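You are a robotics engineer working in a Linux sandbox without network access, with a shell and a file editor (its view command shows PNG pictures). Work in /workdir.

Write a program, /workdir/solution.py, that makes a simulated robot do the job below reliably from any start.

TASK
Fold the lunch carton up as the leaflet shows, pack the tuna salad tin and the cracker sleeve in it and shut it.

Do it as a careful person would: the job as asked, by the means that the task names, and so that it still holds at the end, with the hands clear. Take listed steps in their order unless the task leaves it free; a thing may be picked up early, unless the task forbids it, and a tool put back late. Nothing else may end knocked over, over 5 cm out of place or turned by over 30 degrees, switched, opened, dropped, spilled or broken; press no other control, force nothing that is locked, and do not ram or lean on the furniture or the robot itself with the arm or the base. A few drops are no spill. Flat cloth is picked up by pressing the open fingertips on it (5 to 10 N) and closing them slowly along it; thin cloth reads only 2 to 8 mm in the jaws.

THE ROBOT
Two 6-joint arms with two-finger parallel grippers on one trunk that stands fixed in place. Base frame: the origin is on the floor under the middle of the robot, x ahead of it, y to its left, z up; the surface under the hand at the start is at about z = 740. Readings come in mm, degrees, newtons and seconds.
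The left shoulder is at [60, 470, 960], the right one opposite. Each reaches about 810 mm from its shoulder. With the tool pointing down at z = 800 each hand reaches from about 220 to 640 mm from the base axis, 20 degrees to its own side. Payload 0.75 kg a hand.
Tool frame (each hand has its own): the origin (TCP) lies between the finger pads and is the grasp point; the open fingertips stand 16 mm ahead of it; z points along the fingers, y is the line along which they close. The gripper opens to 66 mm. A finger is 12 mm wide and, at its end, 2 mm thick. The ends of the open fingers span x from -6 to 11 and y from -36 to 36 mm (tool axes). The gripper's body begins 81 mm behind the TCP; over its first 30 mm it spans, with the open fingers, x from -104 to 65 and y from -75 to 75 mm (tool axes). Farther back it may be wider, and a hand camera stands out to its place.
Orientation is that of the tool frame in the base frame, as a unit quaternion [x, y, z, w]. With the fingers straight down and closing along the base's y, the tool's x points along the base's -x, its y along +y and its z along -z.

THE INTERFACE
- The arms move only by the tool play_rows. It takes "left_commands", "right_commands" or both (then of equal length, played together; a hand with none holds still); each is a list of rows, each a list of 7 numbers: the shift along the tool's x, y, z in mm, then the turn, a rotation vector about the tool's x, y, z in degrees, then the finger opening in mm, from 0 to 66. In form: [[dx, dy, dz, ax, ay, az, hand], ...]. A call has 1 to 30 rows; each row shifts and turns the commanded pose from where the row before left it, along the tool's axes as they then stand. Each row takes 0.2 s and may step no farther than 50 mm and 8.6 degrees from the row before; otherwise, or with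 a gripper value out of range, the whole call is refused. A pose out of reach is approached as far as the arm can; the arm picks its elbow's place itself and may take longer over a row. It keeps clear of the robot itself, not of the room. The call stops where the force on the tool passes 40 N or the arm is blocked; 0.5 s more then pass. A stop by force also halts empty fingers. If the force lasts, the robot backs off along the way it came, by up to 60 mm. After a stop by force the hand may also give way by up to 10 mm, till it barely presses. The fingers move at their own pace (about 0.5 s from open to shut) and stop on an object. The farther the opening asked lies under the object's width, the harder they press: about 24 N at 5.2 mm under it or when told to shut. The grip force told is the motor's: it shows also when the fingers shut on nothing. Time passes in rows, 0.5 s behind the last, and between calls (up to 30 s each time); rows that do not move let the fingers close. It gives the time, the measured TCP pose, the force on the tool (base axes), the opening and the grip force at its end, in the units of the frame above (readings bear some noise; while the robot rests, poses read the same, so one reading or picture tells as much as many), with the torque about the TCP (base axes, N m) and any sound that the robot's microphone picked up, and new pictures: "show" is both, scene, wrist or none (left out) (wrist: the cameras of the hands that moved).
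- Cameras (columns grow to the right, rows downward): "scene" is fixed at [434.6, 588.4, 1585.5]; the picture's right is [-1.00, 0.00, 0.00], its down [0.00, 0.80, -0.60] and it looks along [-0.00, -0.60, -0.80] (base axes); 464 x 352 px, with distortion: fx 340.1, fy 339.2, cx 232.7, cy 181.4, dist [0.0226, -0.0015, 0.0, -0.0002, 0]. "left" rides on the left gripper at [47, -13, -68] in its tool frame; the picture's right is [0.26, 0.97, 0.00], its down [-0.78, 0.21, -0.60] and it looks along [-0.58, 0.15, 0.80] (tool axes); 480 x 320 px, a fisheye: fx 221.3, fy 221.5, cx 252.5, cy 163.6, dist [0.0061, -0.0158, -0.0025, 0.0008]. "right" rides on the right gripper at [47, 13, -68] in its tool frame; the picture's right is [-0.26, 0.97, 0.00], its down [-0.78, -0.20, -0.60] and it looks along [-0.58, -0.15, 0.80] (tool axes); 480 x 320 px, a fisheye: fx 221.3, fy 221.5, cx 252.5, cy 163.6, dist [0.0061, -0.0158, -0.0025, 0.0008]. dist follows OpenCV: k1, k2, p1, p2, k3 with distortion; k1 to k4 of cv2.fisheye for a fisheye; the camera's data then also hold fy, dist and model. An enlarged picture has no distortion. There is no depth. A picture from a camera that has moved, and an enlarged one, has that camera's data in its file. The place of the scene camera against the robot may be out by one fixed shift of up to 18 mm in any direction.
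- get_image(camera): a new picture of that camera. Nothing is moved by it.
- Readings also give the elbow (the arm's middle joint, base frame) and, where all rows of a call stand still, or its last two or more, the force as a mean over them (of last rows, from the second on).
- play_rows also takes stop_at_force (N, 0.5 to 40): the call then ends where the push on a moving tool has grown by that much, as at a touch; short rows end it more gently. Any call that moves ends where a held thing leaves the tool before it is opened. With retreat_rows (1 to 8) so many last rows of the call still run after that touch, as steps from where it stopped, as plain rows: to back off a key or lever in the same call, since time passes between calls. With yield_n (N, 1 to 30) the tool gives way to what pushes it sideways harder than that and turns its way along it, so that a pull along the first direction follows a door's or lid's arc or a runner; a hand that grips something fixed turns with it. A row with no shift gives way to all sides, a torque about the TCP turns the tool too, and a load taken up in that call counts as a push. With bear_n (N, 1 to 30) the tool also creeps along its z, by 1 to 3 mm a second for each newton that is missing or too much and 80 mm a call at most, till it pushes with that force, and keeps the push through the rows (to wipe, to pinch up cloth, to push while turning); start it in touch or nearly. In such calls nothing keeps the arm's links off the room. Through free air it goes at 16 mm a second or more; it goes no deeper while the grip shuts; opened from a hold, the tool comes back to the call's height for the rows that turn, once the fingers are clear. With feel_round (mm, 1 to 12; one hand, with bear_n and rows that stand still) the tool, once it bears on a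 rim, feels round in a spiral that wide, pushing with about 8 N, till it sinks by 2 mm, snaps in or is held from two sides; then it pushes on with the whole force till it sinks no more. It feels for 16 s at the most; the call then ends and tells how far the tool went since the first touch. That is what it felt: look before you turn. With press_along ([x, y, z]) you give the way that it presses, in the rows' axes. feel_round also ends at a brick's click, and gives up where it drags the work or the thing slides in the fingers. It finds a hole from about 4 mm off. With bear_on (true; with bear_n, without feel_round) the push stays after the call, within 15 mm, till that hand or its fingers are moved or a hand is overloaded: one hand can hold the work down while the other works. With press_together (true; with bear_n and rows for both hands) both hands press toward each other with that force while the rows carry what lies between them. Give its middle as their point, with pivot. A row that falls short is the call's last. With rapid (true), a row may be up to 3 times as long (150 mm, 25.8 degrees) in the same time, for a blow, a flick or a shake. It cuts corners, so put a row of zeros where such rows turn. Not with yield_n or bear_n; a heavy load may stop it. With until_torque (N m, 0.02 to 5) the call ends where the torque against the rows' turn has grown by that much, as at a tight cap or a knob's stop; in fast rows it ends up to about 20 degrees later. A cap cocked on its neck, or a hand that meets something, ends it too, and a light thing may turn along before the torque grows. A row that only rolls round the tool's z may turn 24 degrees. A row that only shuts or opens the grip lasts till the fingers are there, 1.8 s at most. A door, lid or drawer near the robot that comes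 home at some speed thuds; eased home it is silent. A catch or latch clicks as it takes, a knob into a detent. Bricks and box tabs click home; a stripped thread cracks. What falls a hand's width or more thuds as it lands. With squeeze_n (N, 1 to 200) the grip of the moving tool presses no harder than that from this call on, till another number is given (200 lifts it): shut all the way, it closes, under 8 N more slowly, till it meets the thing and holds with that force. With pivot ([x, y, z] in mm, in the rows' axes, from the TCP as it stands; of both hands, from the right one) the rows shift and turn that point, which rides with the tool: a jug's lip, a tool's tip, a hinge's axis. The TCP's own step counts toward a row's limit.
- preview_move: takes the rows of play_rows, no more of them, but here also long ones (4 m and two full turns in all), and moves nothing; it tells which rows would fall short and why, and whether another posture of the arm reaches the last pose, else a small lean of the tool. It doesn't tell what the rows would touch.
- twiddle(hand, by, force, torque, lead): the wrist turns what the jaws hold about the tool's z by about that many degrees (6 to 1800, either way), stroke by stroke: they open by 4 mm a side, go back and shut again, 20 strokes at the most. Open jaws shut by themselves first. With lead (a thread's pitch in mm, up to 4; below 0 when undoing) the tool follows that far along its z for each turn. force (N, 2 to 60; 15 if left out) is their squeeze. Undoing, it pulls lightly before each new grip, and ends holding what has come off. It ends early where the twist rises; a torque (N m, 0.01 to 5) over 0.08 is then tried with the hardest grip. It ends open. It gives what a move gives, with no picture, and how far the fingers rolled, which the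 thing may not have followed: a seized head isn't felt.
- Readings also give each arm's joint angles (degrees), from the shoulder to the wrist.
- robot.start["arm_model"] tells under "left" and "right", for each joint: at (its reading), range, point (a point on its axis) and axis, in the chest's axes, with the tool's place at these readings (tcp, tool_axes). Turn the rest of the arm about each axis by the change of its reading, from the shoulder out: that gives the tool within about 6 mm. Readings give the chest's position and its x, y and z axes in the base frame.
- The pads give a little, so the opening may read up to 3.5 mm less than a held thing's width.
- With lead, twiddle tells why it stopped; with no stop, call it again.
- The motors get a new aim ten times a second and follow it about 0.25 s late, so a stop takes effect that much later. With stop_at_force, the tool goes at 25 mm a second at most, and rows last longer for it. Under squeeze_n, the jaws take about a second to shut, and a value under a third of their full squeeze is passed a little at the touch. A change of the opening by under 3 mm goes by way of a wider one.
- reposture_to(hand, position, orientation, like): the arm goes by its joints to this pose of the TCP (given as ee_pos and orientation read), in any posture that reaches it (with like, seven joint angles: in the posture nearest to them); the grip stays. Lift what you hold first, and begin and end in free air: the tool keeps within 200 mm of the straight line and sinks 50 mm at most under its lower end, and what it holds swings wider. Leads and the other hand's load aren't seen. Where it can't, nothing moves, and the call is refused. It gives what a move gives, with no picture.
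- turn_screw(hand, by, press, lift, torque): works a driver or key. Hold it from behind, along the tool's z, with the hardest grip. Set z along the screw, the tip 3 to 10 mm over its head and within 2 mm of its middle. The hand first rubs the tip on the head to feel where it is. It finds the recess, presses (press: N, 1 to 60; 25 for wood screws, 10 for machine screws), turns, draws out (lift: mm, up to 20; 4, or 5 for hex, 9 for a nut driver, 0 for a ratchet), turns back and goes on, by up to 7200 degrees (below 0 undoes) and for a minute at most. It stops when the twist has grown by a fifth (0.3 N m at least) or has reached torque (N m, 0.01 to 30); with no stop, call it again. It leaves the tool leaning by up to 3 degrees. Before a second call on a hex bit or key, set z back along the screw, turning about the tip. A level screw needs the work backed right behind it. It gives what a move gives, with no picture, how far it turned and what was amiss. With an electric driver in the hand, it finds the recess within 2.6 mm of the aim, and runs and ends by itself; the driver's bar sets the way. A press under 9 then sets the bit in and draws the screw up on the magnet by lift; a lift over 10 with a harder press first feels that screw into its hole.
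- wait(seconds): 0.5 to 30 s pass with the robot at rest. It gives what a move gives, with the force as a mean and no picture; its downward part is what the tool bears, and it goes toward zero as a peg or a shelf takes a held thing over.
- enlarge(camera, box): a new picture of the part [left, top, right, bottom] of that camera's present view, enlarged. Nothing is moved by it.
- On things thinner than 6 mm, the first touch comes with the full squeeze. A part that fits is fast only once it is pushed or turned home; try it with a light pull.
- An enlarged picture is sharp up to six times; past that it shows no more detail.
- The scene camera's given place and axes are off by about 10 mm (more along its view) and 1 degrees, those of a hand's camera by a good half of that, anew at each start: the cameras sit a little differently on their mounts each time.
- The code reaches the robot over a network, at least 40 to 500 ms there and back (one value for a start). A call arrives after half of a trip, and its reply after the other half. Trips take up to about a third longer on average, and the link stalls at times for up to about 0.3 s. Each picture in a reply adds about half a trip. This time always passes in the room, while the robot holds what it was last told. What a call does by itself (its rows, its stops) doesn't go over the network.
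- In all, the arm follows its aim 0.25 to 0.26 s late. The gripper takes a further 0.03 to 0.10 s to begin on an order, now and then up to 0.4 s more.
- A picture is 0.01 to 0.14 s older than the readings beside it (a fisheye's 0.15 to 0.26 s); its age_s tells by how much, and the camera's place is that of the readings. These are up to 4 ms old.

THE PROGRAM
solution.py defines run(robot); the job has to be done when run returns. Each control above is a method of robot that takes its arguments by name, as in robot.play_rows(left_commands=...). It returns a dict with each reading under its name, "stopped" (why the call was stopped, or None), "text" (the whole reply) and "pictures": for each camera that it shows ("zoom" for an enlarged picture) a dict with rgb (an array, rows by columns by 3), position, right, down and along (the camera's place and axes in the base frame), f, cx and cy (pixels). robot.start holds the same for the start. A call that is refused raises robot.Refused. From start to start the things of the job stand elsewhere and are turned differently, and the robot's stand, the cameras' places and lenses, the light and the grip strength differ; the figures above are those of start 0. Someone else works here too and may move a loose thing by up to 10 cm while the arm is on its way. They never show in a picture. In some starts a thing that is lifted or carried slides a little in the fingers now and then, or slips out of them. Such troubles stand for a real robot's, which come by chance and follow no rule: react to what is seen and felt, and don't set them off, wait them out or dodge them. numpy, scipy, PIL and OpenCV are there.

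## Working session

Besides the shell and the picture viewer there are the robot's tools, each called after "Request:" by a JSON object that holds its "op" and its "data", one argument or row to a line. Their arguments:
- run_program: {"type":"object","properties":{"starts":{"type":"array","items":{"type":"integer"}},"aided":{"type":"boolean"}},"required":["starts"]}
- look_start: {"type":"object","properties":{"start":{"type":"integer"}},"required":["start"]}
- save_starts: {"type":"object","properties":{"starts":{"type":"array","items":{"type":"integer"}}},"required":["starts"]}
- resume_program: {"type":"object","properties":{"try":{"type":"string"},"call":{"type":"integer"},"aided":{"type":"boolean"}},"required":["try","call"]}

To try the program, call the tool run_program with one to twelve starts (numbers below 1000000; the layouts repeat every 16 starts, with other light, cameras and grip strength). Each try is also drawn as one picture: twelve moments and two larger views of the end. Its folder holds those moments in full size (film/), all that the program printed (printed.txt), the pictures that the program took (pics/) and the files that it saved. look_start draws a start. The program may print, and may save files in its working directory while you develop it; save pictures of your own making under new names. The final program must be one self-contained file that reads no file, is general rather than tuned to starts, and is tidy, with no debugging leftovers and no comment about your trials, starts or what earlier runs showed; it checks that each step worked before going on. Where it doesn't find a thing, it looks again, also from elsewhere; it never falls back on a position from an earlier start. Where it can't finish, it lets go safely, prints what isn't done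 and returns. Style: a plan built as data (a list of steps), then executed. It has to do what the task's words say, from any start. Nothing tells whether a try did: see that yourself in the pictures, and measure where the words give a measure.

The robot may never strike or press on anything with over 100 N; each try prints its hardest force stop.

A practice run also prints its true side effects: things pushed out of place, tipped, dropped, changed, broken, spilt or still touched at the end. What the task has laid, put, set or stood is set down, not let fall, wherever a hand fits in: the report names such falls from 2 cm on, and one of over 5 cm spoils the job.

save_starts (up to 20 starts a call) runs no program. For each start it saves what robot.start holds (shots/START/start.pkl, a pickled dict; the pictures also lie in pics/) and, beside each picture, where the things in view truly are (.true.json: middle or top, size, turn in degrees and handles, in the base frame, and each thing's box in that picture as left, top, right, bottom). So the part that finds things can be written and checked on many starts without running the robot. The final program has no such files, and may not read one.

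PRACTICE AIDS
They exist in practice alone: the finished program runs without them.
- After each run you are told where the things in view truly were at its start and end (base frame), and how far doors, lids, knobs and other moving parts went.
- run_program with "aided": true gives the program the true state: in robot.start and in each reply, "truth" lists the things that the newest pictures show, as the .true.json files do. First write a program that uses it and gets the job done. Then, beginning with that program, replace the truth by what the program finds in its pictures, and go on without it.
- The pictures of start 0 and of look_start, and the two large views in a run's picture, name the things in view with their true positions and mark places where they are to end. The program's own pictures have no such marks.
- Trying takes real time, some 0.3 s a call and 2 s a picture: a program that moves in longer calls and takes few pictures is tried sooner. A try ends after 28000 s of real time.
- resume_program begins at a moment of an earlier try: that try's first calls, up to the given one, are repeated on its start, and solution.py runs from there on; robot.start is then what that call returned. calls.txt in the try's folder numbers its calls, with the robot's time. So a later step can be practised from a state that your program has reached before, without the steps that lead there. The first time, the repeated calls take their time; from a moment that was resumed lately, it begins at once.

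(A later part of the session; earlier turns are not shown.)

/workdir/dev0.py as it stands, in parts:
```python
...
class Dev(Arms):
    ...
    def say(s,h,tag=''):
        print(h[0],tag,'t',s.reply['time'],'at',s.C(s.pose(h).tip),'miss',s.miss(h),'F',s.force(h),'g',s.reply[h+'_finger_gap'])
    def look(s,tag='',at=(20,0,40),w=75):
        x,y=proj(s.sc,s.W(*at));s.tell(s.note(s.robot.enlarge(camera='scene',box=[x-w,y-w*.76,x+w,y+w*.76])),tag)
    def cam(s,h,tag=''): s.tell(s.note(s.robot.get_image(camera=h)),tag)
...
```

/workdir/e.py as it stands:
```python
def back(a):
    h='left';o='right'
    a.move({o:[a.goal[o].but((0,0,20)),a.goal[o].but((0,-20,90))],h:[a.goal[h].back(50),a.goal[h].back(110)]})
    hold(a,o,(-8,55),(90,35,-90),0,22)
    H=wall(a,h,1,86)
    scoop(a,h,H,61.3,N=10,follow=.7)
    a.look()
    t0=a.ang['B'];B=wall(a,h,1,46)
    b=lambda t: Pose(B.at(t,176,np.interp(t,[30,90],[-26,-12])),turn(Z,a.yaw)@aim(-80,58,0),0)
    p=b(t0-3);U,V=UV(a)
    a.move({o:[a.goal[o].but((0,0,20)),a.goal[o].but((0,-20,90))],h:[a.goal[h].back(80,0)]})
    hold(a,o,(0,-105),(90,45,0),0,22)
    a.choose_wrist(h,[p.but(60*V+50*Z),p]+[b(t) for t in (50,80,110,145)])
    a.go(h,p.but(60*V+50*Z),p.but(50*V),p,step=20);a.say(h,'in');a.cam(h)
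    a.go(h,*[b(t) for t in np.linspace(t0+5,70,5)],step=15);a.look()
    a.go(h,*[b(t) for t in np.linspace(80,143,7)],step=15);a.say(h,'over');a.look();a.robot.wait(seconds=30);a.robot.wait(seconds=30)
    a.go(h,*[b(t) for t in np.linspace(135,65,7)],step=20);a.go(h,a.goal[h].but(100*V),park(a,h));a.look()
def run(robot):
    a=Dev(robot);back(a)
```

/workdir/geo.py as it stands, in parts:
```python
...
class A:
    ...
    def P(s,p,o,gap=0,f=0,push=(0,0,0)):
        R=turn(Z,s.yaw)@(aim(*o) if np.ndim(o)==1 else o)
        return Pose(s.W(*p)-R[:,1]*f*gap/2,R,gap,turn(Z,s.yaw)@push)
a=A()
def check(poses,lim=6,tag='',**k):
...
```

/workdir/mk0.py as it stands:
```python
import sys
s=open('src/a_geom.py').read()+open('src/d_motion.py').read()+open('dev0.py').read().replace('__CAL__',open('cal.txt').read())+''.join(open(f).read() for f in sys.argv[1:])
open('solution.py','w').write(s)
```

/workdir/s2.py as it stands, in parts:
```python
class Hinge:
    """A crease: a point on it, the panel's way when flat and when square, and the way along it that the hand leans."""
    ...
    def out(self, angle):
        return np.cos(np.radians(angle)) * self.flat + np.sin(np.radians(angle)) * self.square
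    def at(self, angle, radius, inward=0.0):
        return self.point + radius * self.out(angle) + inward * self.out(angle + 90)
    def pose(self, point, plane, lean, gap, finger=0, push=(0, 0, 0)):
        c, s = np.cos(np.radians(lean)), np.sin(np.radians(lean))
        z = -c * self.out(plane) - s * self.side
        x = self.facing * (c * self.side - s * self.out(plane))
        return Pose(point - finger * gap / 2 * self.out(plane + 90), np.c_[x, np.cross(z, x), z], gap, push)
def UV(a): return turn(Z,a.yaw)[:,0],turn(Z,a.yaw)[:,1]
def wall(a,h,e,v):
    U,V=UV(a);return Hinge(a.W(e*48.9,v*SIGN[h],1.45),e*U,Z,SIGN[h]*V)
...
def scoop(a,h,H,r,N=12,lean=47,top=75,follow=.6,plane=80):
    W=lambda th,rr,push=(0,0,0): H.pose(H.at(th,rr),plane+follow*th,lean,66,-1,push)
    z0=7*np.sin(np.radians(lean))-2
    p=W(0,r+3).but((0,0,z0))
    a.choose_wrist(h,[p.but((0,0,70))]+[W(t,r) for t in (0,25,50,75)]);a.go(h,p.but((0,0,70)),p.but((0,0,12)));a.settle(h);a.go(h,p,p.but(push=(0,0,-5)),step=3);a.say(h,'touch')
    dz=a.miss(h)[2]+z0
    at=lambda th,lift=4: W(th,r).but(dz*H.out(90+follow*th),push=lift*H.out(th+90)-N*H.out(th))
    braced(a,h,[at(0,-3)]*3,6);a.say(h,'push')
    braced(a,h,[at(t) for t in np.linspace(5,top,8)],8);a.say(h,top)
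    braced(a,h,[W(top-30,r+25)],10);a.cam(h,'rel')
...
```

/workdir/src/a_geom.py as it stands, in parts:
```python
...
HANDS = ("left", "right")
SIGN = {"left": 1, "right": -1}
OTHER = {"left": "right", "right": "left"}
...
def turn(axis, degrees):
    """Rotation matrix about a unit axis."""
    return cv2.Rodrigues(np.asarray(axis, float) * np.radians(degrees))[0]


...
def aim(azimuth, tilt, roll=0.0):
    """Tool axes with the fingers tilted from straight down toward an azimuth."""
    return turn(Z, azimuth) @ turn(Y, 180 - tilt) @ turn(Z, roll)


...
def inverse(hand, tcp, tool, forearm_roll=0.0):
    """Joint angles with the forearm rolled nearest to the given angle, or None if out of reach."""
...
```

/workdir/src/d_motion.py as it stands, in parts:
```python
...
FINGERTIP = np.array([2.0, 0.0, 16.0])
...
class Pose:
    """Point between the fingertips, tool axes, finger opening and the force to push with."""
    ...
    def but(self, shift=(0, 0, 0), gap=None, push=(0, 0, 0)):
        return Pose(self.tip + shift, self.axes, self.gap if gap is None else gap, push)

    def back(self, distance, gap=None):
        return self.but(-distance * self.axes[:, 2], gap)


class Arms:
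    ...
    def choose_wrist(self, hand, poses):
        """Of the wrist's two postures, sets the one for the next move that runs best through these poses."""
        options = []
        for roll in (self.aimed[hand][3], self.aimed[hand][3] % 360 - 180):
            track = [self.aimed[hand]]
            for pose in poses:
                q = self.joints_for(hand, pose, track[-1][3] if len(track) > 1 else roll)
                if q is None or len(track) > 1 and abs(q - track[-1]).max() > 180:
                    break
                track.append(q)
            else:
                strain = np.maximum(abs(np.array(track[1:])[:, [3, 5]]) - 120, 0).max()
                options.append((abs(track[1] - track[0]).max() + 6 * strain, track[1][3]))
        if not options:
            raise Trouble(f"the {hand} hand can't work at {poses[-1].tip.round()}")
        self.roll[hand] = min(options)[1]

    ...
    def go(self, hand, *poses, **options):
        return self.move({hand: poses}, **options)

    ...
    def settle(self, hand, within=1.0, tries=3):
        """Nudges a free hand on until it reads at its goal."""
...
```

```bash
cd /workdir && cp e.py e_back.py && cat >> s2.py <<'E'
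def ear(a,h,e,th):
    W=wall(a,h,e,80);return Hinge(W.at(th,38),W.side,W.out(th+90),W.out(th))
def earpose(a,h,e,th,al,off=-5,f=0):
    E=ear(a,h,e,th);az=np.interp(al,[0,90],[-100,-58] if e>0 else [-75,-90])
    return Pose(E.at(al,30,off),turn(Z,a.yaw)@aim(az*SIGN[h],48,0),0,f*E.out(al+90))
E
cat > g1.py <<'E'
exec(open('geo.py').read());exec(open('s2.py').read())
a.c[0]=385
for F,B in ((76,79),(88,88)):
 for p,o in (((-20,0,5),(90,28,180)),((-12,-20,5),(75,28,180)),((-15,-25,5),(80,28,0)),((-5,-25,5),(70,28,0))):
  check({'right':a.P(p,o,0)},tag=(p,o),F=F,B=B,row=90,rwt=90,riw=90,rfe=90,rbe=90,lim=9)
hp=a.P((-5,-25,5),(70,28,0),0)
for al in (-25,0,45,90,145): check({'right':hp,'left':earpose(a,'left',1,82,al)},tag=al,F=80,B=82,lbe=max(al,0))
for al in (-25,0,45,90,145): check({'right':hp,'left':earpose(a,'left',-1,82,al)},tag=al,F=82,B=82,lbe=90,lfe=max(al,0))
E
python3 g1.py | sed 's/\(tip\|f\).\/table [-0-9]*,\? \?//g'; tail -3 runs/025_start0/calls.txt
```

```text
((-20, 0, 5), (90, 28, 180)) R[87, 35, 31, 113], rail/L 6, rail/rlw 7
((-12, -20, 5), (75, 28, 180)) R[94, 31, 22, 129], f+/rfe 0, f+/row 0, f+/rwt 0, f+/riw 0, f-/F 5, f-/rfe 1, f-/row 4, f-/rwt 0, f-/riw 0, rail/row 9, rail/rwt 7
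((-15, -25, 5), (80, 28, 0)) R[94, 35, 24, -59], f+/rfe 1, f+/row 3, f+/rwt 0, f+/riw 0, f-/rfe 1, f-/row 0, f-/rwt 0, f-/riw 0
((-5, -25, 5), (70, 28, 0)) R[94, 26, 20, -42], f+/rfe 4, f+/row 6, f+/rwt 1, f+/riw 0, f-/rfe 2, f-/rbe 8, f-/row 0, f-/rwt 0, f-/riw 0, rail/L 7, rail/rwt 9, rail/rlw 8, cam/rfe 5, cam/row 3, cam/rwt 7
((-20, 0, 5), (90, 28, 180)) R[87, 35, 31, 113], f-/F 2, rail/B 8, rail/L 0, rail/rlw 0
((-12, -20, 5), (75, 28, 180)) R[94, 31, 22, 129], f+/rfe 0, f+/rbe 6, f+/row 0, f+/rwt 0, f+/riw 0, f-/F 0, f-/rfe 1, f-/row 4, f-/rwt 0, f-/riw 0, rail/L 0, rail/row 9, rail/rwt 7, rail/rlw 0
((-15, -25, 5), (80, 28, 0)) R[94, 35, 24, -59], f+/F 0, f+/rfe 1, f+/row 3, f+/rwt 0, f+/riw 0, f-/rfe 1, f-/rbe 4, f-/row 0, f-/rwt 0, f-/riw 0, rail/L 0, rail/rlw 0
((-5, -25, 5), (70, 28, 0)) R[94, 26, 20, -42], f+/F 0, f+/rfe 4, f+/row 6, f+/rwt 1, f+/riw 0, f-/rfe 2, f-/rbe 2, f-/row 0, f-/rwt 0, f-/riw 0, rail/L 0, rail/rwt 9, rail/rlw 0, cam/F 7, cam/rfe 6, cam/row 3, cam/rwt 7
-25 R[94, 26, 20, -42], rail/L 2, rail/rlw 3, cam/rfe 0, L[88, -64, 52, 118], f-/lbe 6, hands hous 108
0 R[94, 26, 20, -42], rail/L 2, rail/rlw 3, cam/rfe 0, L[92, -66, 51, 121], tip+/lbe 2, tip-/lbe 0, f+/lbe 3, f-/lbe 0, hands hous 109
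45 R[94, 26, 20, -42], rail/L 2, rail/rlw 3, cam/rfe 0, L[110, 87, -33, -50], tip+/lbe 1, tip-/lbe 0, f+/lbe 3, f-/lbe 0, hands hous 92
90 R[94, 26, 20, -42], rail/L 2, rail/rlw 3, cam/rfe 0, L[117, 36, -19, -24], tip+/lbe 1, tip-/lbe 0, f+/lbe 4, f-/lbe 1, hands hous 66
145 R[94, 26, 20, -42], rail/L 2, rail/rlw 3, cam/rfe 0, L[111, 37, -16, -28], tip+/lbe 0, tip-/lbe 1, f+/lbe 3, f-/lbe 6, hands hous 46
-25 R[94, 26, 20, -42], rail/L 2, rail/rlw 3, cam/rfe 0, L[131, 47, -31, -21], hands hous 105
0 R[94, 26, 20, -42], rail/L 2, rail/rlw 3, cam/rfe 0, L[130, 51, -31, -24], tip+/lfe 0, tip-/lfe 2, f+/lfe 0, f-/lfe 3, hands hous 106
45 R[94, 26, 20, -42], rail/L 2, rail/rlw 3, cam/rfe 0, L[123, 74, -33, -37], tip+/lfe 0, tip-/lfe 1, f+/lfe 0, f-/lfe 3, hands hous 96
90 R[94, 26, 20, -42], rail/L 2, rail/rlw 3, cam/rfe 0, L[114, 89, -36, -47], tip+/lfe 0, tip-/lfe 0, f+/lfe 4, f-/lfe 4, hands hous 76
145 R[94, 26, 20, -42], rail/L 2, rail/rlw 3, cam/rfe 0, L[112, 88, -34, -49], tip+/lfe 2, tip-/lfe 0, f+/lfe 6, f-/lfe 1, hands hous 51
54 161.8 s play_rows
55 164.3 s play_rows
56 164.4 s enlarge
```

```bash
cd /workdir && cat >> s2.py <<'E'
def clamp(a,h,th=84,v=30,lean=30,F=16):
    G=wall(a,h,-1,v);t0=a.ang['F'];g=lambda t,gap,f=0: G.pose(G.at(t,43),t,lean,gap,push=-f*G.out(t))
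    p=g(t0,40);a.choose_wrist(h,[p.back(70),p]);a.go(h,p.back(70));a.go(h,p,step=20);a.settle(h);a.go(h,g(t0,0));a.go(h,g(th,0),g(th,0,F),step=5);a.H=a.goal[h];a.say(h,'clamp')
def unclamp(a,h):
    a.go(h,a.goal[h].but());a.go(h,a.goal[h].but(gap=40));a.go(h,a.goal[h].back(80))
def foldear(a,h,e,top=140):
    th=a.ang['FB'[e>0]];U,V=UV(a);V=V*SIGN[h];n=h[0]+'fb'[e>0]+'e';a0=a.ang.get(n,0)
    ps=[earpose(a,h,e,th,al,f=1.5) for al in np.linspace(a0,top,11)];p=earpose(a,h,e,th,a0,-16)
    a.choose_wrist(h,[p.back(60)]+ps);a.go(h,p.but(70*V+70*Z),p.but(40*V+10*Z),p,step=25)
    a.go(h,*ps,step=8);a.say(h,n);a.cam(h,'over')
    a.go(h,*[earpose(a,h,e,th,al) for al in np.linspace(top-15,75,4)],step=10);a.go(h,a.goal[h].back(70));a.cam(h,'rel')
E
cat > e.py <<'E'
def ears(a):
    for h in HANDS:
        o=OTHER[h];clamp(a,o);a.cam(h)
        foldear(a,h,1);foldear(a,h,-1);unclamp(a,o);a.look()
        a.go(o,a.P((-50,SIGN[o]*200,130),(-90*SIGN[o],40,0),0))
def run(robot):
    a=Dev(robot);a.go('right',a.goal['right'].back(120));a.look();ears(a)
E
python3 mk0.py s2.py e.py
```

```text
(no output)
```

Request:
{"op": "resume_program", "data": {
  "try": "025_start0",
  "call": 56,
  "aided": true
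}}

```text
start 0: the program ran to its end; ended at 244 s after 55 calls; force stops 0; side effects: none; picture: runs/026_start0/film.png
truly, at the start (base frame, mm): lunch carton middle [382.0, -1.0, 741.0], turned -92.0 degrees; tuna salad tin middle [433.0, 342.0, 749.0], turned -69.0 degrees; lunch carton inside top [386.0, -1.0, 743.0], turned -92.0 degrees; cracker sleeve middle [360.0, -313.0, 749.0], turned -81.0 degrees; lunch carton left front ear middle [306.0, 102.0, 741.0], turned to -0.0 degrees (shut 90.0, open 0.0); lunch carton left outer wall middle [386.0, 114.0, 741.0], turned to -0.0 degrees (shut 90.0, open 0.0); lunch carton left wall top middle [387.0, 148.0, 741.0], turned to -0.0 degrees (shut 90.0, open 0.0); lunch carton left inner wall middle [388.0, 182.0, 741.0], turned to -0.0 degrees (shut 90.0, open 0.0); lunch carton right wall top middle [377.0, -151.0, 741.0], turned to -0.0 degrees (shut 90.0, open 0.0); lunch carton right front ear middle [300.0, -100.0, 741.0], turned to -0.0 degrees (shut 90.0, open 0.0); lunch carton right inner wall middle [376.0, -185.0, 741.0], turned to -0.0 degrees (shut 90.0, open 0.0); lunch carton right outer wall middle [378.0, -116.0, 741.0], turned to -0.0 degrees (shut 90.0, open 0.0); lunch carton front wall middle [302.0, 1.0, 741.0], turned to 0.0 degrees (shut 90.0, open 0.0); lunch carton left back ear middle [464.0, 97.0, 741.0], turned to 0.0 degrees (shut 90.0, open 0.0); lunch carton right back ear middle [458.0, -105.0, 741.0], turned to 0.0 degrees (shut 90.0, open 0.0); lunch carton back wall middle [463.0, -4.0, 741.0], turned to -0.0 degrees (shut 90.0, open 0.0)
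truly, at the end (base frame, mm): lunch carton middle [385.0, -4.0, 741.0], turned -90.0 degrees; tuna salad tin middle [433.0, 342.0, 749.0], turned -69.0 degrees; lunch carton inside top [389.0, -5.0, 743.0], turned -90.0 degrees; cracker sleeve middle [360.0, -313.0, 749.0], turned -81.0 degrees; lunch carton right front ear middle [348.0, -92.0, 775.0], turned to 69.2 degrees (shut 90.0, open 0.0); lunch carton right wall top middle [384.0, -154.0, 742.0], turned to 0.7 degrees (shut 90.0, open 0.0); lunch carton right inner wall middle [384.0, -188.0, 743.0], turned to -0.0 degrees (shut 90.0, open 0.0); lunch carton right outer wall middle [384.0, -119.0, 742.0], turned to 0.3 degrees (shut 90.0, open 0.0); lunch carton right back ear middle [423.0, -92.0, 776.0], turned to 69.1 degrees (shut 90.0, open 0.0); lunch carton right lid wing middle [466.0, -100.0, 847.0], turned to 0.0 degrees (shut 90.0, open 0.0); lunch carton left inner wall middle [386.0, 179.0, 742.0], turned to -0.0 degrees (shut 90.0, open 0.0); lunch carton left wall top middle [386.0, 145.0, 742.0], turned to 0.0 degrees (shut 90.0, open 0.0); lunch carton left front ear middle [349.0, 82.0, 775.0], turned to 71.4 degrees (shut 90.0, open 0.0); lunch carton front wall middle [329.0, -4.0, 772.0], turned to 76.2 degrees (shut 90.0, open 0.0); lunch carton left outer wall middle [386.0, 111.0, 742.0], turned to 0.2 degrees (shut 90.0, open 0.0); lunch carton left lid wing middle [467.0, 90.0, 847.0], turned to 0.1 degrees (shut 90.0, open 0.0)
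truly, parts that move: lunch carton left front ear turns from 90 (shut) to 0 (open) degrees: -0 at the start, -10.1 to 139.9 on the way, 71.4 at the end; lunch carton left outer wall turns from 90 (shut) to 0 (open) degrees: -0 at the start, -0.2 to 0.2 on the way, 0.2 at the end; lunch carton left wall top turns from 90 (shut) to 0 (open) degrees: -0 at the start, -0.1 to -0 on the way, 0 at the end; lunch carton left inner wall turns from 90 (shut) to 0 (open) degrees: -0 at the start, -0 to -0 on the way, -0 at the end; lunch carton right wall top turns from 90 (shut) to 0 (open) degrees: -0 at the start, -0 to 0.8 on the way, 0.7 at the end; lunch carton right front ear turns from 90 (shut) to 0 (open) degrees: -0 at the start, -10.1 to 135.6 on the way, 69.2 at the end; lunch carton right inner wall turns from 90 (shut) to 0 (open) degrees: -0 at the start, -0 to -0 on the way, -0 at the end; lunch carton right outer wall turns from 90 (shut) to 0 (open) degrees: -0 at the start, -0 to 2.8 on the way, 0.3 at the end
  LOOK  [382.   -5.8] -1.4 0 L=1 lbe=-1 lfe=-10 rbe=-1 rfe=-10 rwt=1
r clamp t 176.4 at [-54.1 -30.2  43. ] miss [-0.7 -0.2 -1.2] F [-2.8 -1.5 16.3] g 2.4
  LOOK  [382.   -4.7] -0.7 0 B=76 F=83 L=1 lfe=-10 rbe=-1 rfe=-10 rwt=1
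l lbe t 183.8 at [39.6 63.6 44.6] miss [4.2 3.3 0.8] F [-3.6  5.3  3.5] g 0.0
  LOOK over [382.   -4.7] -0.7 0 B=74 F=84 lbe=136 lfe=-10 rbe=-1 rfe=-10
  LOOK rel [382.   -4.7] -0.7 0 B=73 F=84 lbe=70 lfe=-10 rbe=-1 rfe=-10 rwt=1
l lfe t 193.4 at [-30.6  59.4  42.1] miss [-0.4 -0.9  0.3] F [-3.2  5.1  1.7] g 0.0
  LOOK over [382.2  -5. ] -1.1 0 B=73 F=84 lbe=70 lfe=140 rbe=-1 rfe=-10 rwt=1
  LOOK rel [382.2  -5. ] -1.1 0 B=73 F=84 lbe=70 lfe=72 rbe=-1 rfe=-10 rwt=1
  LOOK  [382.8  -4.8] -1.0 0 F=76 lbe=70 lfe=72 rbe=-1 rfe=-10 rwt=1
l clamp t 213.2 at [-53.3  30.   42.3] miss [ 0.1 -0.  -1.9] F [-4.4  4.1 15.8] g 2.4
  LOOK  [384.   -4.7] -0.7 0 B=73 F=83 lbe=70 lfe=72 rfe=-10 rwt=1
r rbe t 225.6 at [ 43.  -64.2  44.4] miss [ 4.9 -4.  -0.2] F [-4.6 -6.4  3.1] g 0.0
  LOOK over [384.8  -4. ] -0.2 0 B=73 F=84 lbe=70 lfe=71 rbe=134 rfe=-10 rwt=1
  LOOK rel [384.8  -4.2] -0.2 0 B=73 F=84 lbe=70 lfe=71 rbe=69 rfe=-10 rwt=1
r rfe t 235.3 at [-30.6 -60.9  40.7] miss [-0.5 -0.7 -1.1] F [-3.3 -5.1  3.2] g 0.0
  LOOK over [384.8  -4.2] -0.2 0 B=73 F=84 lbe=70 lfe=71 rbe=69 rfe=136 rwt=1
  LOOK rel [384.8  -4.2] -0.2 0 B=73 F=84 lbe=70 lfe=71 rbe=69 rfe=69 rwt=1
  LOOK  [385.2  -4.3] -0.3 0 F=76 lbe=70 lfe=71 rbe=69 rfe=69 rwt=1
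```

```bash
cd /workdir && cp e.py e_ears.py
cat >> s2.py <<'E'
def flap(a,h,u,v,z=1.45):
    U,V=UV(a);return Hinge(a.W(u,v*SIGN[h],z),SIGN[h]*V,Z,-U,-1)
def rollpose(a,h,ph,u=-5,r=40,sq=0):
    S=flap(a,h,u,81,68);tau=np.interp(ph,[60,90,180],[50,42,0]);up=S.at(90+ph,r,-np.interp(ph,[120,180],[2,6]))
    gap=min(66,(4.3-(up-S.point)@S.flat)/np.cos(np.radians(tau)))
    p=S.pose(up,90-tau,6,gap,1);return p.but(gap=max(gap-sq,0))
E
cat > e.py <<'E'
def side(a,h):
    o=OTHER[h];clamp(a,o,a.ang['F']+2);s=h[0]
    I=flap(a,h,-28,153.1);O=flap(a,h,-20,83.3)
    for k in range(3):
        if a.ang.get(s+'iw',0)<25: scoop(a,h,I,59.2,N=8,lean=25,plane=72,follow=.4)
    a.look(at=(0,100*SIGN[h],30))
    t0=a.ang[s+'iw'];g=lambda t,gap=0,f=0: O.pose(O.at(t,69.8)+22*O.out(np.interp(t,[0,95],[t0,100])),np.interp(t,[0,95],[max(t0,45),92]),6,gap,push=f*O.out(t+90))
    p=g(0,22);a.go(h,p.back(70,40).but(10*Z),p.back(45,30));a.go(h,p,step=12);a.go(h,g(0));a.say(h,'grip')
    a.go(h,*[g(t,0,1.5) for t in np.linspace(10,95,8)],step=8);a.say(h,'up');a.cam(h);a.look(at=(0,100*SIGN[h],30))
    a.go(h,*[g(t) for t in np.linspace(85,50,4)],step=8);a.go(h,a.goal[h].but(gap=50));a.go(h,a.goal[h].back(60,66));a.cam(h,'rel')
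    p=rollpose(a,h,55);a.go(h,p.but(115*O.flat+40*Z),p.but(110*O.flat))
    a.go(h,p.but(55*O.flat+8*Z),p,step=10);a.cam(h,55)
    for ph in (90,120,150,180):
        a.go(h,*[rollpose(a,h,x) for x in (ph-20,ph-10,ph)],step=4);a.say(h,ph);a.cam(h)
    a.go(h,a.goal[h].but(gap=0));a.say(h,'pinch');a.cam(h)
    a.go(h,a.goal[h].but(gap=40));a.go(h,a.goal[h].back(70));a.cam(h,'rel');a.look(at=(0,100*SIGN[h],30))
def run(robot):
    a=Dev(robot);a.look();side(a,'left')
E
python3 mk0.py s2.py e.py; tail -1 runs/026_start0/calls.txt
```

```text
111 243.5 s play_rows
```

Request:
{"op": "resume_program", "data": {
  "try": "026_start0",
  "call": 111,
  "aided": true
}}

```text
start 0: the program crashed; ended at 295 s after 31 calls; force stops 0; side effects: lunch carton front is still touched; lunch carton left inner is still touched; picture: runs/027_start0/film.png
truly, at the start (base frame, mm): lunch carton middle [382.0, -1.0, 741.0], turned -92.0 degrees; tuna salad tin middle [433.0, 342.0, 749.0], turned -69.0 degrees; lunch carton inside top [386.0, -1.0, 743.0], turned -92.0 degrees; cracker sleeve middle [360.0, -313.0, 749.0], turned -81.0 degrees; lunch carton left front ear middle [306.0, 102.0, 741.0], turned to -0.0 degrees (shut 90.0, open 0.0); lunch carton left outer wall middle [386.0, 114.0, 741.0], turned to -0.0 degrees (shut 90.0, open 0.0); lunch carton left wall top middle [387.0, 148.0, 741.0], turned to -0.0 degrees (shut 90.0, open 0.0); lunch carton left inner wall middle [388.0, 182.0, 741.0], turned to -0.0 degrees (shut 90.0, open 0.0); lunch carton right wall top middle [377.0, -151.0, 741.0], turned to -0.0 degrees (shut 90.0, open 0.0); lunch carton right front ear middle [300.0, -100.0, 741.0], turned to -0.0 degrees (shut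 90.0, open 0.0); lunch carton right inner wall middle [376.0, -185.0, 741.0], turned to -0.0 degrees (shut 90.0, open 0.0); lunch carton right outer wall middle [378.0, -116.0, 741.0], turned to -0.0 degrees (shut 90.0, open 0.0); lunch carton front wall middle [302.0, 1.0, 741.0], turned to 0.0 degrees (shut 90.0, open 0.0); lunch carton left back ear middle [464.0, 97.0, 741.0], turned to 0.0 degrees (shut 90.0, open 0.0); lunch carton right back ear middle [458.0, -105.0, 741.0], turned to 0.0 degrees (shut 90.0, open 0.0); lunch carton back wall middle [463.0, -4.0, 741.0], turned to -0.0 degrees (shut 90.0, open 0.0)
truly, at the end (base frame, mm): lunch carton middle [389.0, -4.0, 741.0], turned -91.0 degrees; tuna salad tin middle [433.0, 342.0, 749.0], turned -69.0 degrees; lunch carton inside top [393.0, -4.0, 743.0], turned -91.0 degrees; cracker sleeve middle [360.0, -313.0, 749.0], turned -81.0 degrees; lunch carton left inner wall middle [392.0, 172.0, 763.0], turned to 43.6 degrees (shut 90.0, open 0.0); lunch carton front wall middle [333.0, -3.0, 772.0], turned to 77.0 degrees (shut 90.0, open 0.0); lunch carton left wall top middle [391.0, 146.0, 741.0], turned to 0.1 degrees (shut 90.0, open 0.0); lunch carton right front ear middle [352.0, -91.0, 775.0], turned to 69.1 degrees (shut 90.0, open 0.0); lunch carton left outer wall middle [391.0, 111.0, 741.0], turned to -0.0 degrees (shut 90.0, open 0.0); lunch carton left front ear middle [355.0, 83.0, 775.0], turned to 71.5 degrees (shut 90.0, open 0.0); lunch carton right outer wall middle [388.0, -119.0, 742.0], turned to 0.5 degrees (shut 90.0, open 0.0); lunch carton right back ear middle [427.0, -92.0, 776.0], turned to 69.0 degrees (shut 90.0, open 0.0); lunch carton left back ear middle [430.0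, 83.0, 776.0], turned to 70.0 degrees (shut 90.0, open 0.0); lunch carton back wall middle [448.0, -5.0, 772.0], turned to 71.7 degrees (shut 90.0, open 0.0); lunch carton right wall top middle [387.0, -154.0, 742.0], turned to 0.7 degrees (shut 90.0, open 0.0); lunch carton lid middle [473.0, -5.0, 846.0], turned to 0.2 degrees (shut 90.0, open 0.0)
truly, parts that move: lunch carton left front ear turns from 90 (shut) to 0 (open) degrees: -0 at the start, -10 to 139.9 on the way, 71.5 at the end; lunch carton left outer wall turns from 90 (shut) to 0 (open) degrees: -0 at the start, -0.1 to 0.2 on the way, -0 at the end; lunch carton left wall top turns from 90 (shut) to 0 (open) degrees: -0 at the start, -0.1 to 3.2 on the way, 0.1 at the end; lunch carton left inner wall turns from 90 (shut) to 0 (open) degrees: -0 at the start, -0.1 to 77 on the way, 43.6 at the end; lunch carton right wall top turns from 90 (shut) to 0 (open) degrees: -0 at the start, -0 to 0.8 on the way, 0.7 at the end; lunch carton right front ear turns from 90 (shut) to 0 (open) degrees: -0 at the start, -10 to 135.6 on the way, 69.1 at the end; lunch carton right inner wall turns from 90 (shut) to 0 (open) degrees: -0 at the start, -0 to -0 on the way, -0 at the end; lunch carton right outer wall turns from 90 (shut) to 0 (open) degrees: -0 at the start, -0 to 0.5 on the way, 0.5 at the end
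  LOOK  [385.2  -4.3] -0.3 0 F=76 lfe=71 rbe=69 rfe=69 rwt=1
r clamp t 256.1 at [-56.7 -31.   42. ] miss [ 1.  -1.  -1.5] F [-6.9 -7.8 18.3] g 2.4
l touch t 264.5 at [-26.5 182.4  14.4] miss [ 1.5 -1.5  1.8] F [-4.8  5.2 11.9] g 65.9
l push t 265.8 at [-34.5 169.3  15.8] miss [ -6.5 -11.6   1.5] F [-2.2  1.6  1.1] g 65.8
l 75 t 270.6 at [-33.  128.9  53.5] miss [-5.  -5.8 -0.6] F [-5.4 11.9  9.8] g 63.8
  LOOK rel [387.2  -1. ] 0.2 0 B=73 F=78 lbe=70 lfe=72 rbe=69 rfe=69 rwt=1
l touch t 280.8 at [-28.7 184.1  11.4] miss [-0.4  3.2 -1.2] F [-5.4  5.9 12.2] g 66.0
l push t 282.1 at [-27.6 182.   11.7] miss [0.7 4.1 0.3] F [-5.6 16.1 11.4] g 66.0
l 75 t 287.1 at [-24.4 128.8  55.5] miss [ 4.4 -4.4  4. ] F [-0.4  7.2  8.5] g 66.0
  LOOK rel [389.   -3.7] -0.7 0 B=72 F=77 lbe=70 lfe=72 liw=37 lwt=1 rbe=69 rfe=69 rwt=1
  LOOK  [389.   -3.7] -0.7 0 B=72 F=77 lbe=70 lfe=72 liw=37 lwt=1 rbe=69 rfe=69 rwt=1
l grip t 295.1 at [-25.6 166.9  14.2] miss [-0.7 -3.  -0.4] F [-4.4  2.6  5.4] g 2.0
Traceback (most recent call last):
  File "solution.py", line 391, in run
    a=Dev(robot);a.look();side(a,'left')
                          ~~~~^^^^^^^^^^
  File "solution.py", line 382, in side
    a.go(h,*[g(t,0,1.5) for t in np.linspace(10,95,8)],step=8);a.say(h,'up');a.cam(h);a.look(at=(0,100*SIGN[h],30))
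    ~~~~^^^^^^^^^^^^^^^^^^^^^^^^^^^^^^^^^^^^^^^^^^^^^^^^^^^^^^
  File "solution.py", line 248, in go
    return self.move({hand: poses}, **options)
           ~~~~~~~~~^^^^^^^^^^^^^^^^^^^^^^^^^^
  File "solution.py", line 236, in move
    count = max(self.row_count(hand, end, step) for hand, end in ends.items())
  File "solution.py", line 236, in <genexpr>
    count = max(self.row_count(hand, end, step) for hand, end in ends.items())
                ~~~~~~~~~~~~~~^^^^^^^^^^^^^^^^^
  File "solution.py", line 195, in row_count
    swing = abs(self.solve(hand, end) - self.aimed[hand]).max()
                ~~~~~~~~~~^^^^^^^^^^^
  File "solution.py", line 164, in solve
    raise Trouble(f"the {hand} hand can't reach {pose.tip.round()}")
<run_path>.Trouble: the left hand can't reach [366. 105. 829.]
```

```bash
cd /workdir && sed -i 's/SIGN\[h\]\*V,Z,-U,-1)/SIGN[h]*V,Z,-U)/; s/90-tau,6,gap/90-tau,12,gap/; s/p=W(0,r+3)/p=W(0,r+7)/' s2.py && sed -i 's/92\]),6,gap/92]),12,gap/; s/    p=g(0,22);a.go/    p=g(0,22);a.choose_wrist(h,[p.back(70)]+[g(t) for t in range(0,96,15)]);a.go/' e.py && python3 mk0.py s2.py e.py
```

```text
(no output)
```

Request:
{"op": "resume_program", "data": {
  "try": "026_start0",
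  "call": 111,
  "aided": true
}}

```text
start 0: the program ran to its end; ended at 310 s after 45 calls; force stops 0; side effects: lunch carton front is still touched; lunch carton left inner is still touched; picture: runs/028_start0/film.png
truly, at the start (base frame, mm): lunch carton middle [382.0, -1.0, 741.0], turned -92.0 degrees; tuna salad tin middle [433.0, 342.0, 749.0], turned -69.0 degrees; lunch carton inside top [386.0, -1.0, 743.0], turned -92.0 degrees; cracker sleeve middle [360.0, -313.0, 749.0], turned -81.0 degrees; lunch carton left front ear middle [306.0, 102.0, 741.0], turned to -0.0 degrees (shut 90.0, open 0.0); lunch carton left outer wall middle [386.0, 114.0, 741.0], turned to -0.0 degrees (shut 90.0, open 0.0); lunch carton left wall top middle [387.0, 148.0, 741.0], turned to -0.0 degrees (shut 90.0, open 0.0); lunch carton left inner wall middle [388.0, 182.0, 741.0], turned to -0.0 degrees (shut 90.0, open 0.0); lunch carton right wall top middle [377.0, -151.0, 741.0], turned to -0.0 degrees (shut 90.0, open 0.0); lunch carton right front ear middle [300.0, -100.0, 741.0], turned to -0.0 degrees (shut 90.0, open 0.0); lunch carton right inner wall middle [376.0, -185.0, 741.0], turned to -0.0 degrees (shut 90.0, open 0.0); lunch carton right outer wall middle [378.0, -116.0, 741.0], turned to -0.0 degrees (shut 90.0, open 0.0); lunch carton front wall middle [302.0, 1.0, 741.0], turned to 0.0 degrees (shut 90.0, open 0.0); lunch carton left back ear middle [464.0, 97.0, 741.0], turned to 0.0 degrees (shut 90.0, open 0.0); lunch carton right back ear middle [458.0, -105.0, 741.0], turned to 0.0 degrees (shut 90.0, open 0.0); lunch carton back wall middle [463.0, -4.0, 741.0], turned to -0.0 degrees (shut 90.0, open 0.0)
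truly, at the end (base frame, mm): lunch carton middle [400.0, -12.0, 742.0], turned -91.0 degrees; tuna salad tin middle [433.0, 342.0, 749.0], turned -69.0 degrees; lunch carton inside top [404.0, -12.0, 743.0], turned -91.0 degrees; cracker sleeve middle [360.0, -313.0, 749.0], turned -81.0 degrees; lunch carton left inner wall middle [403.0, 114.0, 833.0], turned to 1.9 degrees (shut 90.0, open 0.0); lunch carton front wall middle [344.0, -10.0, 772.0], turned to 76.9 degrees (shut 90.0, open 0.0); lunch carton left wall top middle [402.0, 101.0, 802.0], turned to 0.5 degrees (shut 90.0, open 0.0); lunch carton right front ear middle [361.0, -98.0, 775.0], turned to 69.1 degrees (shut 90.0, open 0.0); lunch carton left outer wall middle [402.0, 86.0, 770.0], turned to 63.9 degrees (shut 90.0, open 0.0); lunch carton left front ear middle [366.0, 72.0, 776.0], turned to 81.0 degrees (shut 90.0, open 0.0); lunch carton left back ear middle [443.0, 72.0, 778.0], turned to 77.0 degrees (shut 90.0, open 0.0); lunch carton left lid wing middle [492.0, 81.0, 844.0], turned to 0.1 degrees (shut 90.0, open 0.0); lunch carton right outer wall middle [397.0, -127.0, 742.0], turned to 0.2 degrees (shut 90.0, open 0.0); lunch carton right back ear middle [440.0, -100.0, 777.0], turned to 69.0 degrees (shut 90.0, open 0.0); lunch carton back wall middle [461.0, -13.0, 771.0], turned to 67.7 degrees (shut 90.0, open 0.0); lunch carton right wall top middle [396.0, -161.0, 742.0], turned to 0.7 degrees (shut 90.0, open 0.0)
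truly, parts that move: lunch carton left front ear turns from 90 (shut) to 0 (open) degrees: -0 at the start, -0 to 105.2 on the way, 81 at the end; lunch carton left outer wall turns from 90 (shut) to 0 (open) degrees: -0 at the start, -0.1 to 93.3 on the way, 63.9 at the end; lunch carton left wall top turns from 90 (shut) to 0 (open) degrees: -0 at the start, -14 to 5.7 on the way, 0.5 at the end; lunch carton left inner wall turns from 90 (shut) to 0 (open) degrees: -0 at the start, -18 to 77.2 on the way, 1.9 at the end; lunch carton right wall top turns from 90 (shut) to 0 (open) degrees: -0 at the start, -0 to 0.7 on the way, 0.7 at the end; lunch carton right front ear turns from 90 (shut) to 0 (open) degrees: -0 at the start, -0 to 69.2 on the way, 69.1 at the end; lunch carton right inner wall turns from 90 (shut) to 0 (open) degrees: -0 at the start, -0 to -0 on the way, -0 at the end; lunch carton right outer wall turns from 90 (shut) to 0 (open) degrees: -0 at the start, -0 to 0.3 on the way, 0.2 at the end
  LOOK  [385.2  -4.3] -0.3 0 F=76 lfe=71 rbe=69 rfe=69 rwt=1
r clamp t 255.6 at [-55.6 -30.7  44.4] miss [ 2.1 -0.7  0.9] F [-6.4 -5.7 16.9] g 2.4
l touch t 263.6 at [-27.7 188.1  12.8] miss [0.3 0.2 0.2] F [-4.5  5.1 11.3] g 65.3
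l push t 265.1 at [-27.3 183.2  12.7] miss [ 0.7  2.3 -0.1] F [-3.5 13.1  8.2] g 66.0
l 75 t 269.9 at [-24.3 131.1  56.9] miss [ 3.7 -4.5  4.1] F [-1.2  8.9 10.5] g 66.0
  LOOK rel [388.8  -4.7] -0.4 0 B=72 F=78 lbe=70 lfe=72 liw=37 lwt=1 rbe=69 rfe=69 rwt=1
  LOOK  [388.8  -4.7] -0.4 0 B=72 F=78 lbe=70 lfe=72 liw=37 lwt=1 rbe=69 rfe=69 rwt=1
l grip t 277.7 at [-24.3 169.3  14.6] miss [-0.4 -1.8  0. ] F [-5.6  4.5  7.6] g 2.2
l up t 284.3 at [-23.2  77.3  92.1] miss [ 0.5  3.6 -0.5] F [-4.8 10.5  0.9] g 2.0
  LOOK  [389.8  -4.7] -0.5 0 B=70 F=78 lbe=99 lfe=105 liw=2 low=93 lwt=-2 rbe=69 rfe=69
  LOOK  [390.   -4.8] -0.7 0 B=70 F=78 lbe=99 lfe=105 liw=2 low=93 lwt=-2 rbe=69 rfe=69
  LOOK rel [389.8  -4.7] -0.4 0 B=69 F=78 lbe=70 lfe=73 liw=20 low=45 rbe=69 rfe=69 rwt=1
  LOOK 55 [393.8  -8. ] -2.4 0 B=68 F=76 lbe=93 lfe=95 liw=6 low=92 lwt=-4 rbe=69 rfe=69
l 90 t 300.0 at [-0.6 66.7 50.7] miss [4.5 3.4 0.6] F [-2.3  6.3  3.8] g 59.9
  LOOK  [393.8  -8. ] -2.4 0 B=68 F=77 lbe=86 lfe=87 liw=8 low=83 lwt=-3 rbe=69 rfe=69
  TEXT ['stopped in row 9 (left hand): the held thing left the tool; the commanded pose is now the measured one']
l 120 t 302.6 at [ 1.  66.7 44.9] miss [0. 0. 0.] F [ 1.4 -1.4 -0.1] g 48.4
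  LOOK  [394.2  -8.8] -2.4 0 B=68 F=77 lbe=88 lfe=88 liw=9 low=86 lwt=-2 rbe=69 rfe=69
  TEXT ['stopped in row 2 (left hand): the held thing left the tool; the commanded pose is now the measured one']
l 150 t 303.9 at [ 3.5 68.  46.6] miss [0. 0. 0.] F [ 3.6 -3.6 -0.4] g 42.0
  LOOK  [396.   -9.8] -2.1 0 B=68 F=77 lbe=88 lfe=89 liw=2 low=87 lwt=-4 rbe=69 rfe=69
  TEXT ['stopped in row 3 (left hand): the held thing left the tool; the commanded pose is now the measured one']
l 180 t 305.4 at [ 5.3 73.  45.6] miss [0. 0. 0.] F [ 2.5 -3.3  2.8] g 25.3
  LOOK  [397.8 -11. ] -2.4 0 B=68 F=77 lbe=92 lfe=93 liw=-17 low=91 lwt=-3 rbe=69 rfe=69
l pinch t 306.6 at [ 9.2 82.3 45.6] miss [ 6.4  7.9 -0.1] F [1.  6.3 5.8] g 8.5
  LOOK  [404.  -15.2] -2.1 0 B=69 F=77 lbe=86 lfe=87 liw=-3 low=82 lwt=-14 rbe=69 rfe=69
  LOOK rel [400.  -11.8] -1.3 0 B=68 F=77 lbe=77 lfe=81 liw=2 low=64 rbe=69 rfe=69 rwt=1
  LOOK  [400.  -11.8] -1.3 0 B=68 F=77 lbe=77 lfe=81 liw=2 low=64 rbe=69 rfe=69 rwt=1
```

```bash
cd /workdir && grep -n . runs/028_start0/calls.txt | sed -n 136,146p | cut -c1-80
cat > e.py <<'E'
def roll(a,h):
    s=h[0];O=flap(a,h,-5,83.3);o0,i0=a.ang[s+'ow'],a.ang[s+'iw']
    def rise(k,off=0):
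        o=o0+k*(90-o0);return O.pose(O.at(o,69.8)+38*O.out(o+i0+k*(50-i0))+off*O.flat,40,12,66,1)
    p=rise(0,22);a.choose_wrist(h,[p]+[rollpose(a,h,x) for x in range(60,181,20)])
    a.go(h,p.but(20*O.flat+60*Z));a.go(h,p,step=20);a.cam(h,'in')
    a.go(h,*[rise(k) for k in (.2,.4,.6,.8,1)],step=8);a.cam(h,50)
    for ph in (90,120,150,180):
        a.go(h,*[rollpose(a,h,x) for x in (ph-20,ph-10,ph)],step=4);a.say(h,ph);a.cam(h)
    a.go(h,a.goal[h].but(gap=0));a.say(h,'pinch');a.cam(h)
    a.go(h,a.goal[h].but(gap=40));a.go(h,a.goal[h].back(70));a.cam(h,'rel');a.look(at=(0,100*SIGN[h],30))
def run(robot):
    a=Dev(robot);a.cam('left');a.look();a.go('right',a.goal['right'].but(push=(0,0,-16)));roll(a,'left')
E
python3 mk0.py s2.py e.py
```

```text
136:136 287.7 s play_rows
137:137 289.0 s play_rows
138:138 290.0 s play_rows
139:139 290.1 s get_image
140:140 293.9 s play_rows
141:141 297.0 s play_rows
142:142 297.1 s get_image
143:143 300.0 s play_rows
144:144 300.1 s get_image
145:145 302.6 s play_rows
146:146 302.8 s get_image
```

```bash
cd /workdir && sed -i "s/a.goal\['right'\].but(push/a.goal['right'].but(gap=0,push/" e.py && python3 mk0.py s2.py e.py
```

```text
(no output)
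```

Request:
{"op": "resume_program", "data": {
  "try": "028_start0",
  "call": 139,
  "aided": true
}}

```text
start 0: the program crashed; ended at 294 s after 6 calls; force stops 0; side effects: lunch carton front is still touched; picture: runs/029_start0/film.png
truly, at the start (base frame, mm): lunch carton middle [382.0, -1.0, 741.0], turned -92.0 degrees; tuna salad tin middle [433.0, 342.0, 749.0], turned -69.0 degrees; lunch carton inside top [386.0, -1.0, 743.0], turned -92.0 degrees; cracker sleeve middle [360.0, -313.0, 749.0], turned -81.0 degrees; lunch carton left front ear middle [306.0, 102.0, 741.0], turned to -0.0 degrees (shut 90.0, open 0.0); lunch carton left outer wall middle [386.0, 114.0, 741.0], turned to -0.0 degrees (shut 90.0, open 0.0); lunch carton left wall top middle [387.0, 148.0, 741.0], turned to -0.0 degrees (shut 90.0, open 0.0); lunch carton left inner wall middle [388.0, 182.0, 741.0], turned to -0.0 degrees (shut 90.0, open 0.0); lunch carton right wall top middle [377.0, -151.0, 741.0], turned to -0.0 degrees (shut 90.0, open 0.0); lunch carton right front ear middle [300.0, -100.0, 741.0], turned to -0.0 degrees (shut 90.0, open 0.0); lunch carton right inner wall middle [376.0, -185.0, 741.0], turned to -0.0 degrees (shut 90.0, open 0.0); lunch carton right outer wall middle [378.0, -116.0, 741.0], turned to -0.0 degrees (shut 90.0, open 0.0); lunch carton front wall middle [302.0, 1.0, 741.0], turned to 0.0 degrees (shut 90.0, open 0.0); lunch carton left back ear middle [464.0, 97.0, 741.0], turned to 0.0 degrees (shut 90.0, open 0.0); lunch carton right back ear middle [458.0, -105.0, 741.0], turned to 0.0 degrees (shut 90.0, open 0.0); lunch carton back wall middle [463.0, -4.0, 741.0], turned to -0.0 degrees (shut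 90.0, open 0.0)
truly, at the end (base frame, mm): lunch carton middle [390.0, -5.0, 742.0], turned -90.0 degrees; tuna salad tin middle [433.0, 342.0, 749.0], turned -69.0 degrees; lunch carton inside top [394.0, -5.0, 743.0], turned -90.0 degrees; cracker sleeve middle [360.0, -313.0, 749.0], turned -81.0 degrees; lunch carton front wall middle [333.0, -4.0, 772.0], turned to 76.1 degrees (shut 90.0, open 0.0); lunch carton right front ear middle [353.0, -92.0, 775.0], turned to 69.1 degrees (shut 90.0, open 0.0); lunch carton left inner wall middle [391.0, 142.0, 818.0], turned to 19.6 degrees (shut 90.0, open 0.0); lunch carton left wall top middle [391.0, 126.0, 789.0], turned to -0.6 degrees (shut 90.0, open 0.0); lunch carton right outer wall middle [389.0, -120.0, 742.0], turned to 0.3 degrees (shut 90.0, open 0.0); lunch carton right back ear middle [430.0, -92.0, 777.0], turned to 69.0 degrees (shut 90.0, open 0.0); lunch carton left front ear middle [354.0, 82.0, 775.0], turned to 72.2 degrees (shut 90.0, open 0.0); lunch carton back wall middle [450.0, -5.0, 771.0], turned to 69.3 degrees (shut 90.0, open 0.0); lunch carton left outer wall middle [390.0, 101.0, 764.0], turned to 45.0 degrees (shut 90.0, open 0.0); lunch carton right wall top middle [389.0, -154.0, 742.0], turned to 0.7 degrees (shut 90.0, open 0.0); lunch carton left lid wing middle [478.0, 90.0, 845.0], turned to 0.1 degrees (shut 90.0, open 0.0); lunch carton left back ear middle [431.0, 82.0, 777.0], turned to 70.1 degrees (shut 90.0, open 0.0)
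truly, parts that move: lunch carton left front ear turns from 90 (shut) to 0 (open) degrees: -0 at the start, -0 to 105.2 on the way, 72.2 at the end; lunch carton left outer wall turns from 90 (shut) to 0 (open) degrees: -0 at the start, -0.1 to 93.3 on the way, 45 at the end; lunch carton left wall top turns from 90 (shut) to 0 (open) degrees: -0 at the start, -1.8 to 2.5 on the way, -0.6 at the end; lunch carton left inner wall turns from 90 (shut) to 0 (open) degrees: -0 at the start, -0.1 to 77.2 on the way, 19.6 at the end; lunch carton right wall top turns from 90 (shut) to 0 (open) degrees: -0 at the start, -0 to 0.7 on the way, 0.7 at the end; lunch carton right front ear turns from 90 (shut) to 0 (open) degrees: -0 at the start, -0 to 69.2 on the way, 69.1 at the end; lunch carton right inner wall turns from 90 (shut) to 0 (open) degrees: -0 at the start, -0 to -0 on the way, -0 at the end; lunch carton right outer wall turns from 90 (shut) to 0 (open) degrees: -0 at the start, -0 to 0.3 on the way, 0.3 at the end
  LOOK  [389.8  -4.7] -0.4 0 B=69 F=78 lbe=70 lfe=73 liw=20 low=45 rbe=69 rfe=69 rwt=1
  LOOK  [389.8  -4.7] -0.4 0 B=69 F=78 lbe=70 lfe=73 liw=20 low=45 rbe=69 rfe=69 rwt=1
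Traceback (most recent call last):
  File "solution.py", line 386, in run
    a=Dev(robot);a.cam('left');a.look();a.go('right',a.goal['right'].but(gap=0,push=(0,0,-16)));roll(a,'left')
                                                                                                ~~~~^^^^^^^^^^
  File "solution.py", line 378, in roll
    p=rise(0,22);a.choose_wrist(h,[p]+[rollpose(a,h,x) for x in range(60,181,20)])
                 ~~~~~~~~~~~~~~^^^^^^^^^^^^^^^^^^^^^^^^^^^^^^^^^^^^^^^^^^^^^^^^^^^
  File "solution.py", line 181, in choose_wrist
    raise Trouble(f"the {hand} hand can't work at {poses[-1].tip.round()}")
<run_path>.Trouble: the left hand can't work at [385.  76. 768.]
```

```bash
cd /workdir && cat >> geo.py <<'E'
def track(h,ps):
    for r in (-90,90):
        o=[]
        for p in ps:
            q=inverse(h,p.tip-p.axes@FINGERTIP,p.axes,r)
            if q is None: o.append('X');continue
            r=q[3];o.append('/'.join('%.0f'%x for x in q[3:]))
        print('  ',' '.join(o))
E
cat > g1.py <<'E'
exec(open('geo.py').read());S=open('s2.py').read()
a.c[0]=390;h='left'
for fa,lean in ((1,12),(1,5),(1,25),(-1,0),(-1,12),(-1,-8)):
    exec(S.replace('90-tau,12','90-tau,%d'%lean).replace('V,Z,-U)','V,Z,-U,%d)'%fa));print(fa,lean)
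    O=flap(a,h,-5,83.3)
    def rise(k,off=0):
        o=45+k*45;return O.pose(O.at(o,69.8)+38*O.out(o+20+k*30)+off*O.flat,40,lean,66,1)
    track(h,[rise(0,22),rise(.5)]+[rollpose(a,h,x) for x in range(60,181,20)])
E
python3 g1.py
```

```text
1 12
   -105/40/68 -108/33/60 -112/28/57 -103/22/48 -78/16/24 -33/17/-21 -6/26/-47 6/37/-58 13/48/-62
   75/-40/-112 72/-33/-120 68/-28/-123 77/-22/-132 102/-16/-156 147/-17/159 174/-26/133 -174/-37/122 -167/-48/118
1 5
   -90/43/56 -91/38/46 -94/33/42 -84/29/32 -65/26/13 -37/27/-16 -16/34/-36 -3/44/-48 5/54/-54
   90/-43/-124 89/-38/-134 86/-33/-138 96/-29/-148 115/-26/-167 143/-27/164 164/-34/144 177/-44/132 -175/-54/126
1 25
   -140/39/95 -148/30/93 -158/26/96 -162/19/101 -173/9/113 -112/-5/54 -141/-17/86 -145/-29/92 -146/-40/97
   40/-39/-85 32/-30/-87 22/-26/-84 18/-19/-79 7/-9/-67 68/5/-126 39/17/-94 35/29/-88 34/40/-83
-1 0
   -82/47/-130 -83/42/-140 -85/38/-145 -76/35/-154 -60/32/-171 -38/34/166 -20/40/149 -8/49/137 0/59/130
   98/-47/50 97/-42/40 95/-38/35 104/-35/26 120/-32/9 142/-34/-14 160/-40/-31 172/-49/-43 -180/-59/-50
-1 12
   -106/40/-111 -109/32/-120 -113/28/-122 -105/22/-130 -80/16/-155 -33/17/159 -6/25/132 7/36/122 13/48/117
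   74/-40/69 71/-32/60 67/-28/58 75/-22/50 100/-16/25 147/-17/-21 174/-25/-48 -173/-36/-58 -167/-48/-63
-1 -8
   -71/54/-139 -72/51/-149 -74/47/-154 -67/45/-162 -55/43/-175 -39/45/168 -25/51/153 -14/58/143 -6/68/135
   109/-54/41 108/-51/31 106/-47/26 113/-45/18 125/-43/5 141/-45/-12 155/-51/-27 166/-58/-37 174/-68/-45
```

```bash
cd /workdir && sed -i 's/for roll in (self.aimed\[hand\]\[3\], self.aimed\[hand\]\[3\] % 360 - 180):/for roll in (-90, 90):/' src/d_motion.py && python3 mk0.py s2.py e.py
```

```text
(no output)
```

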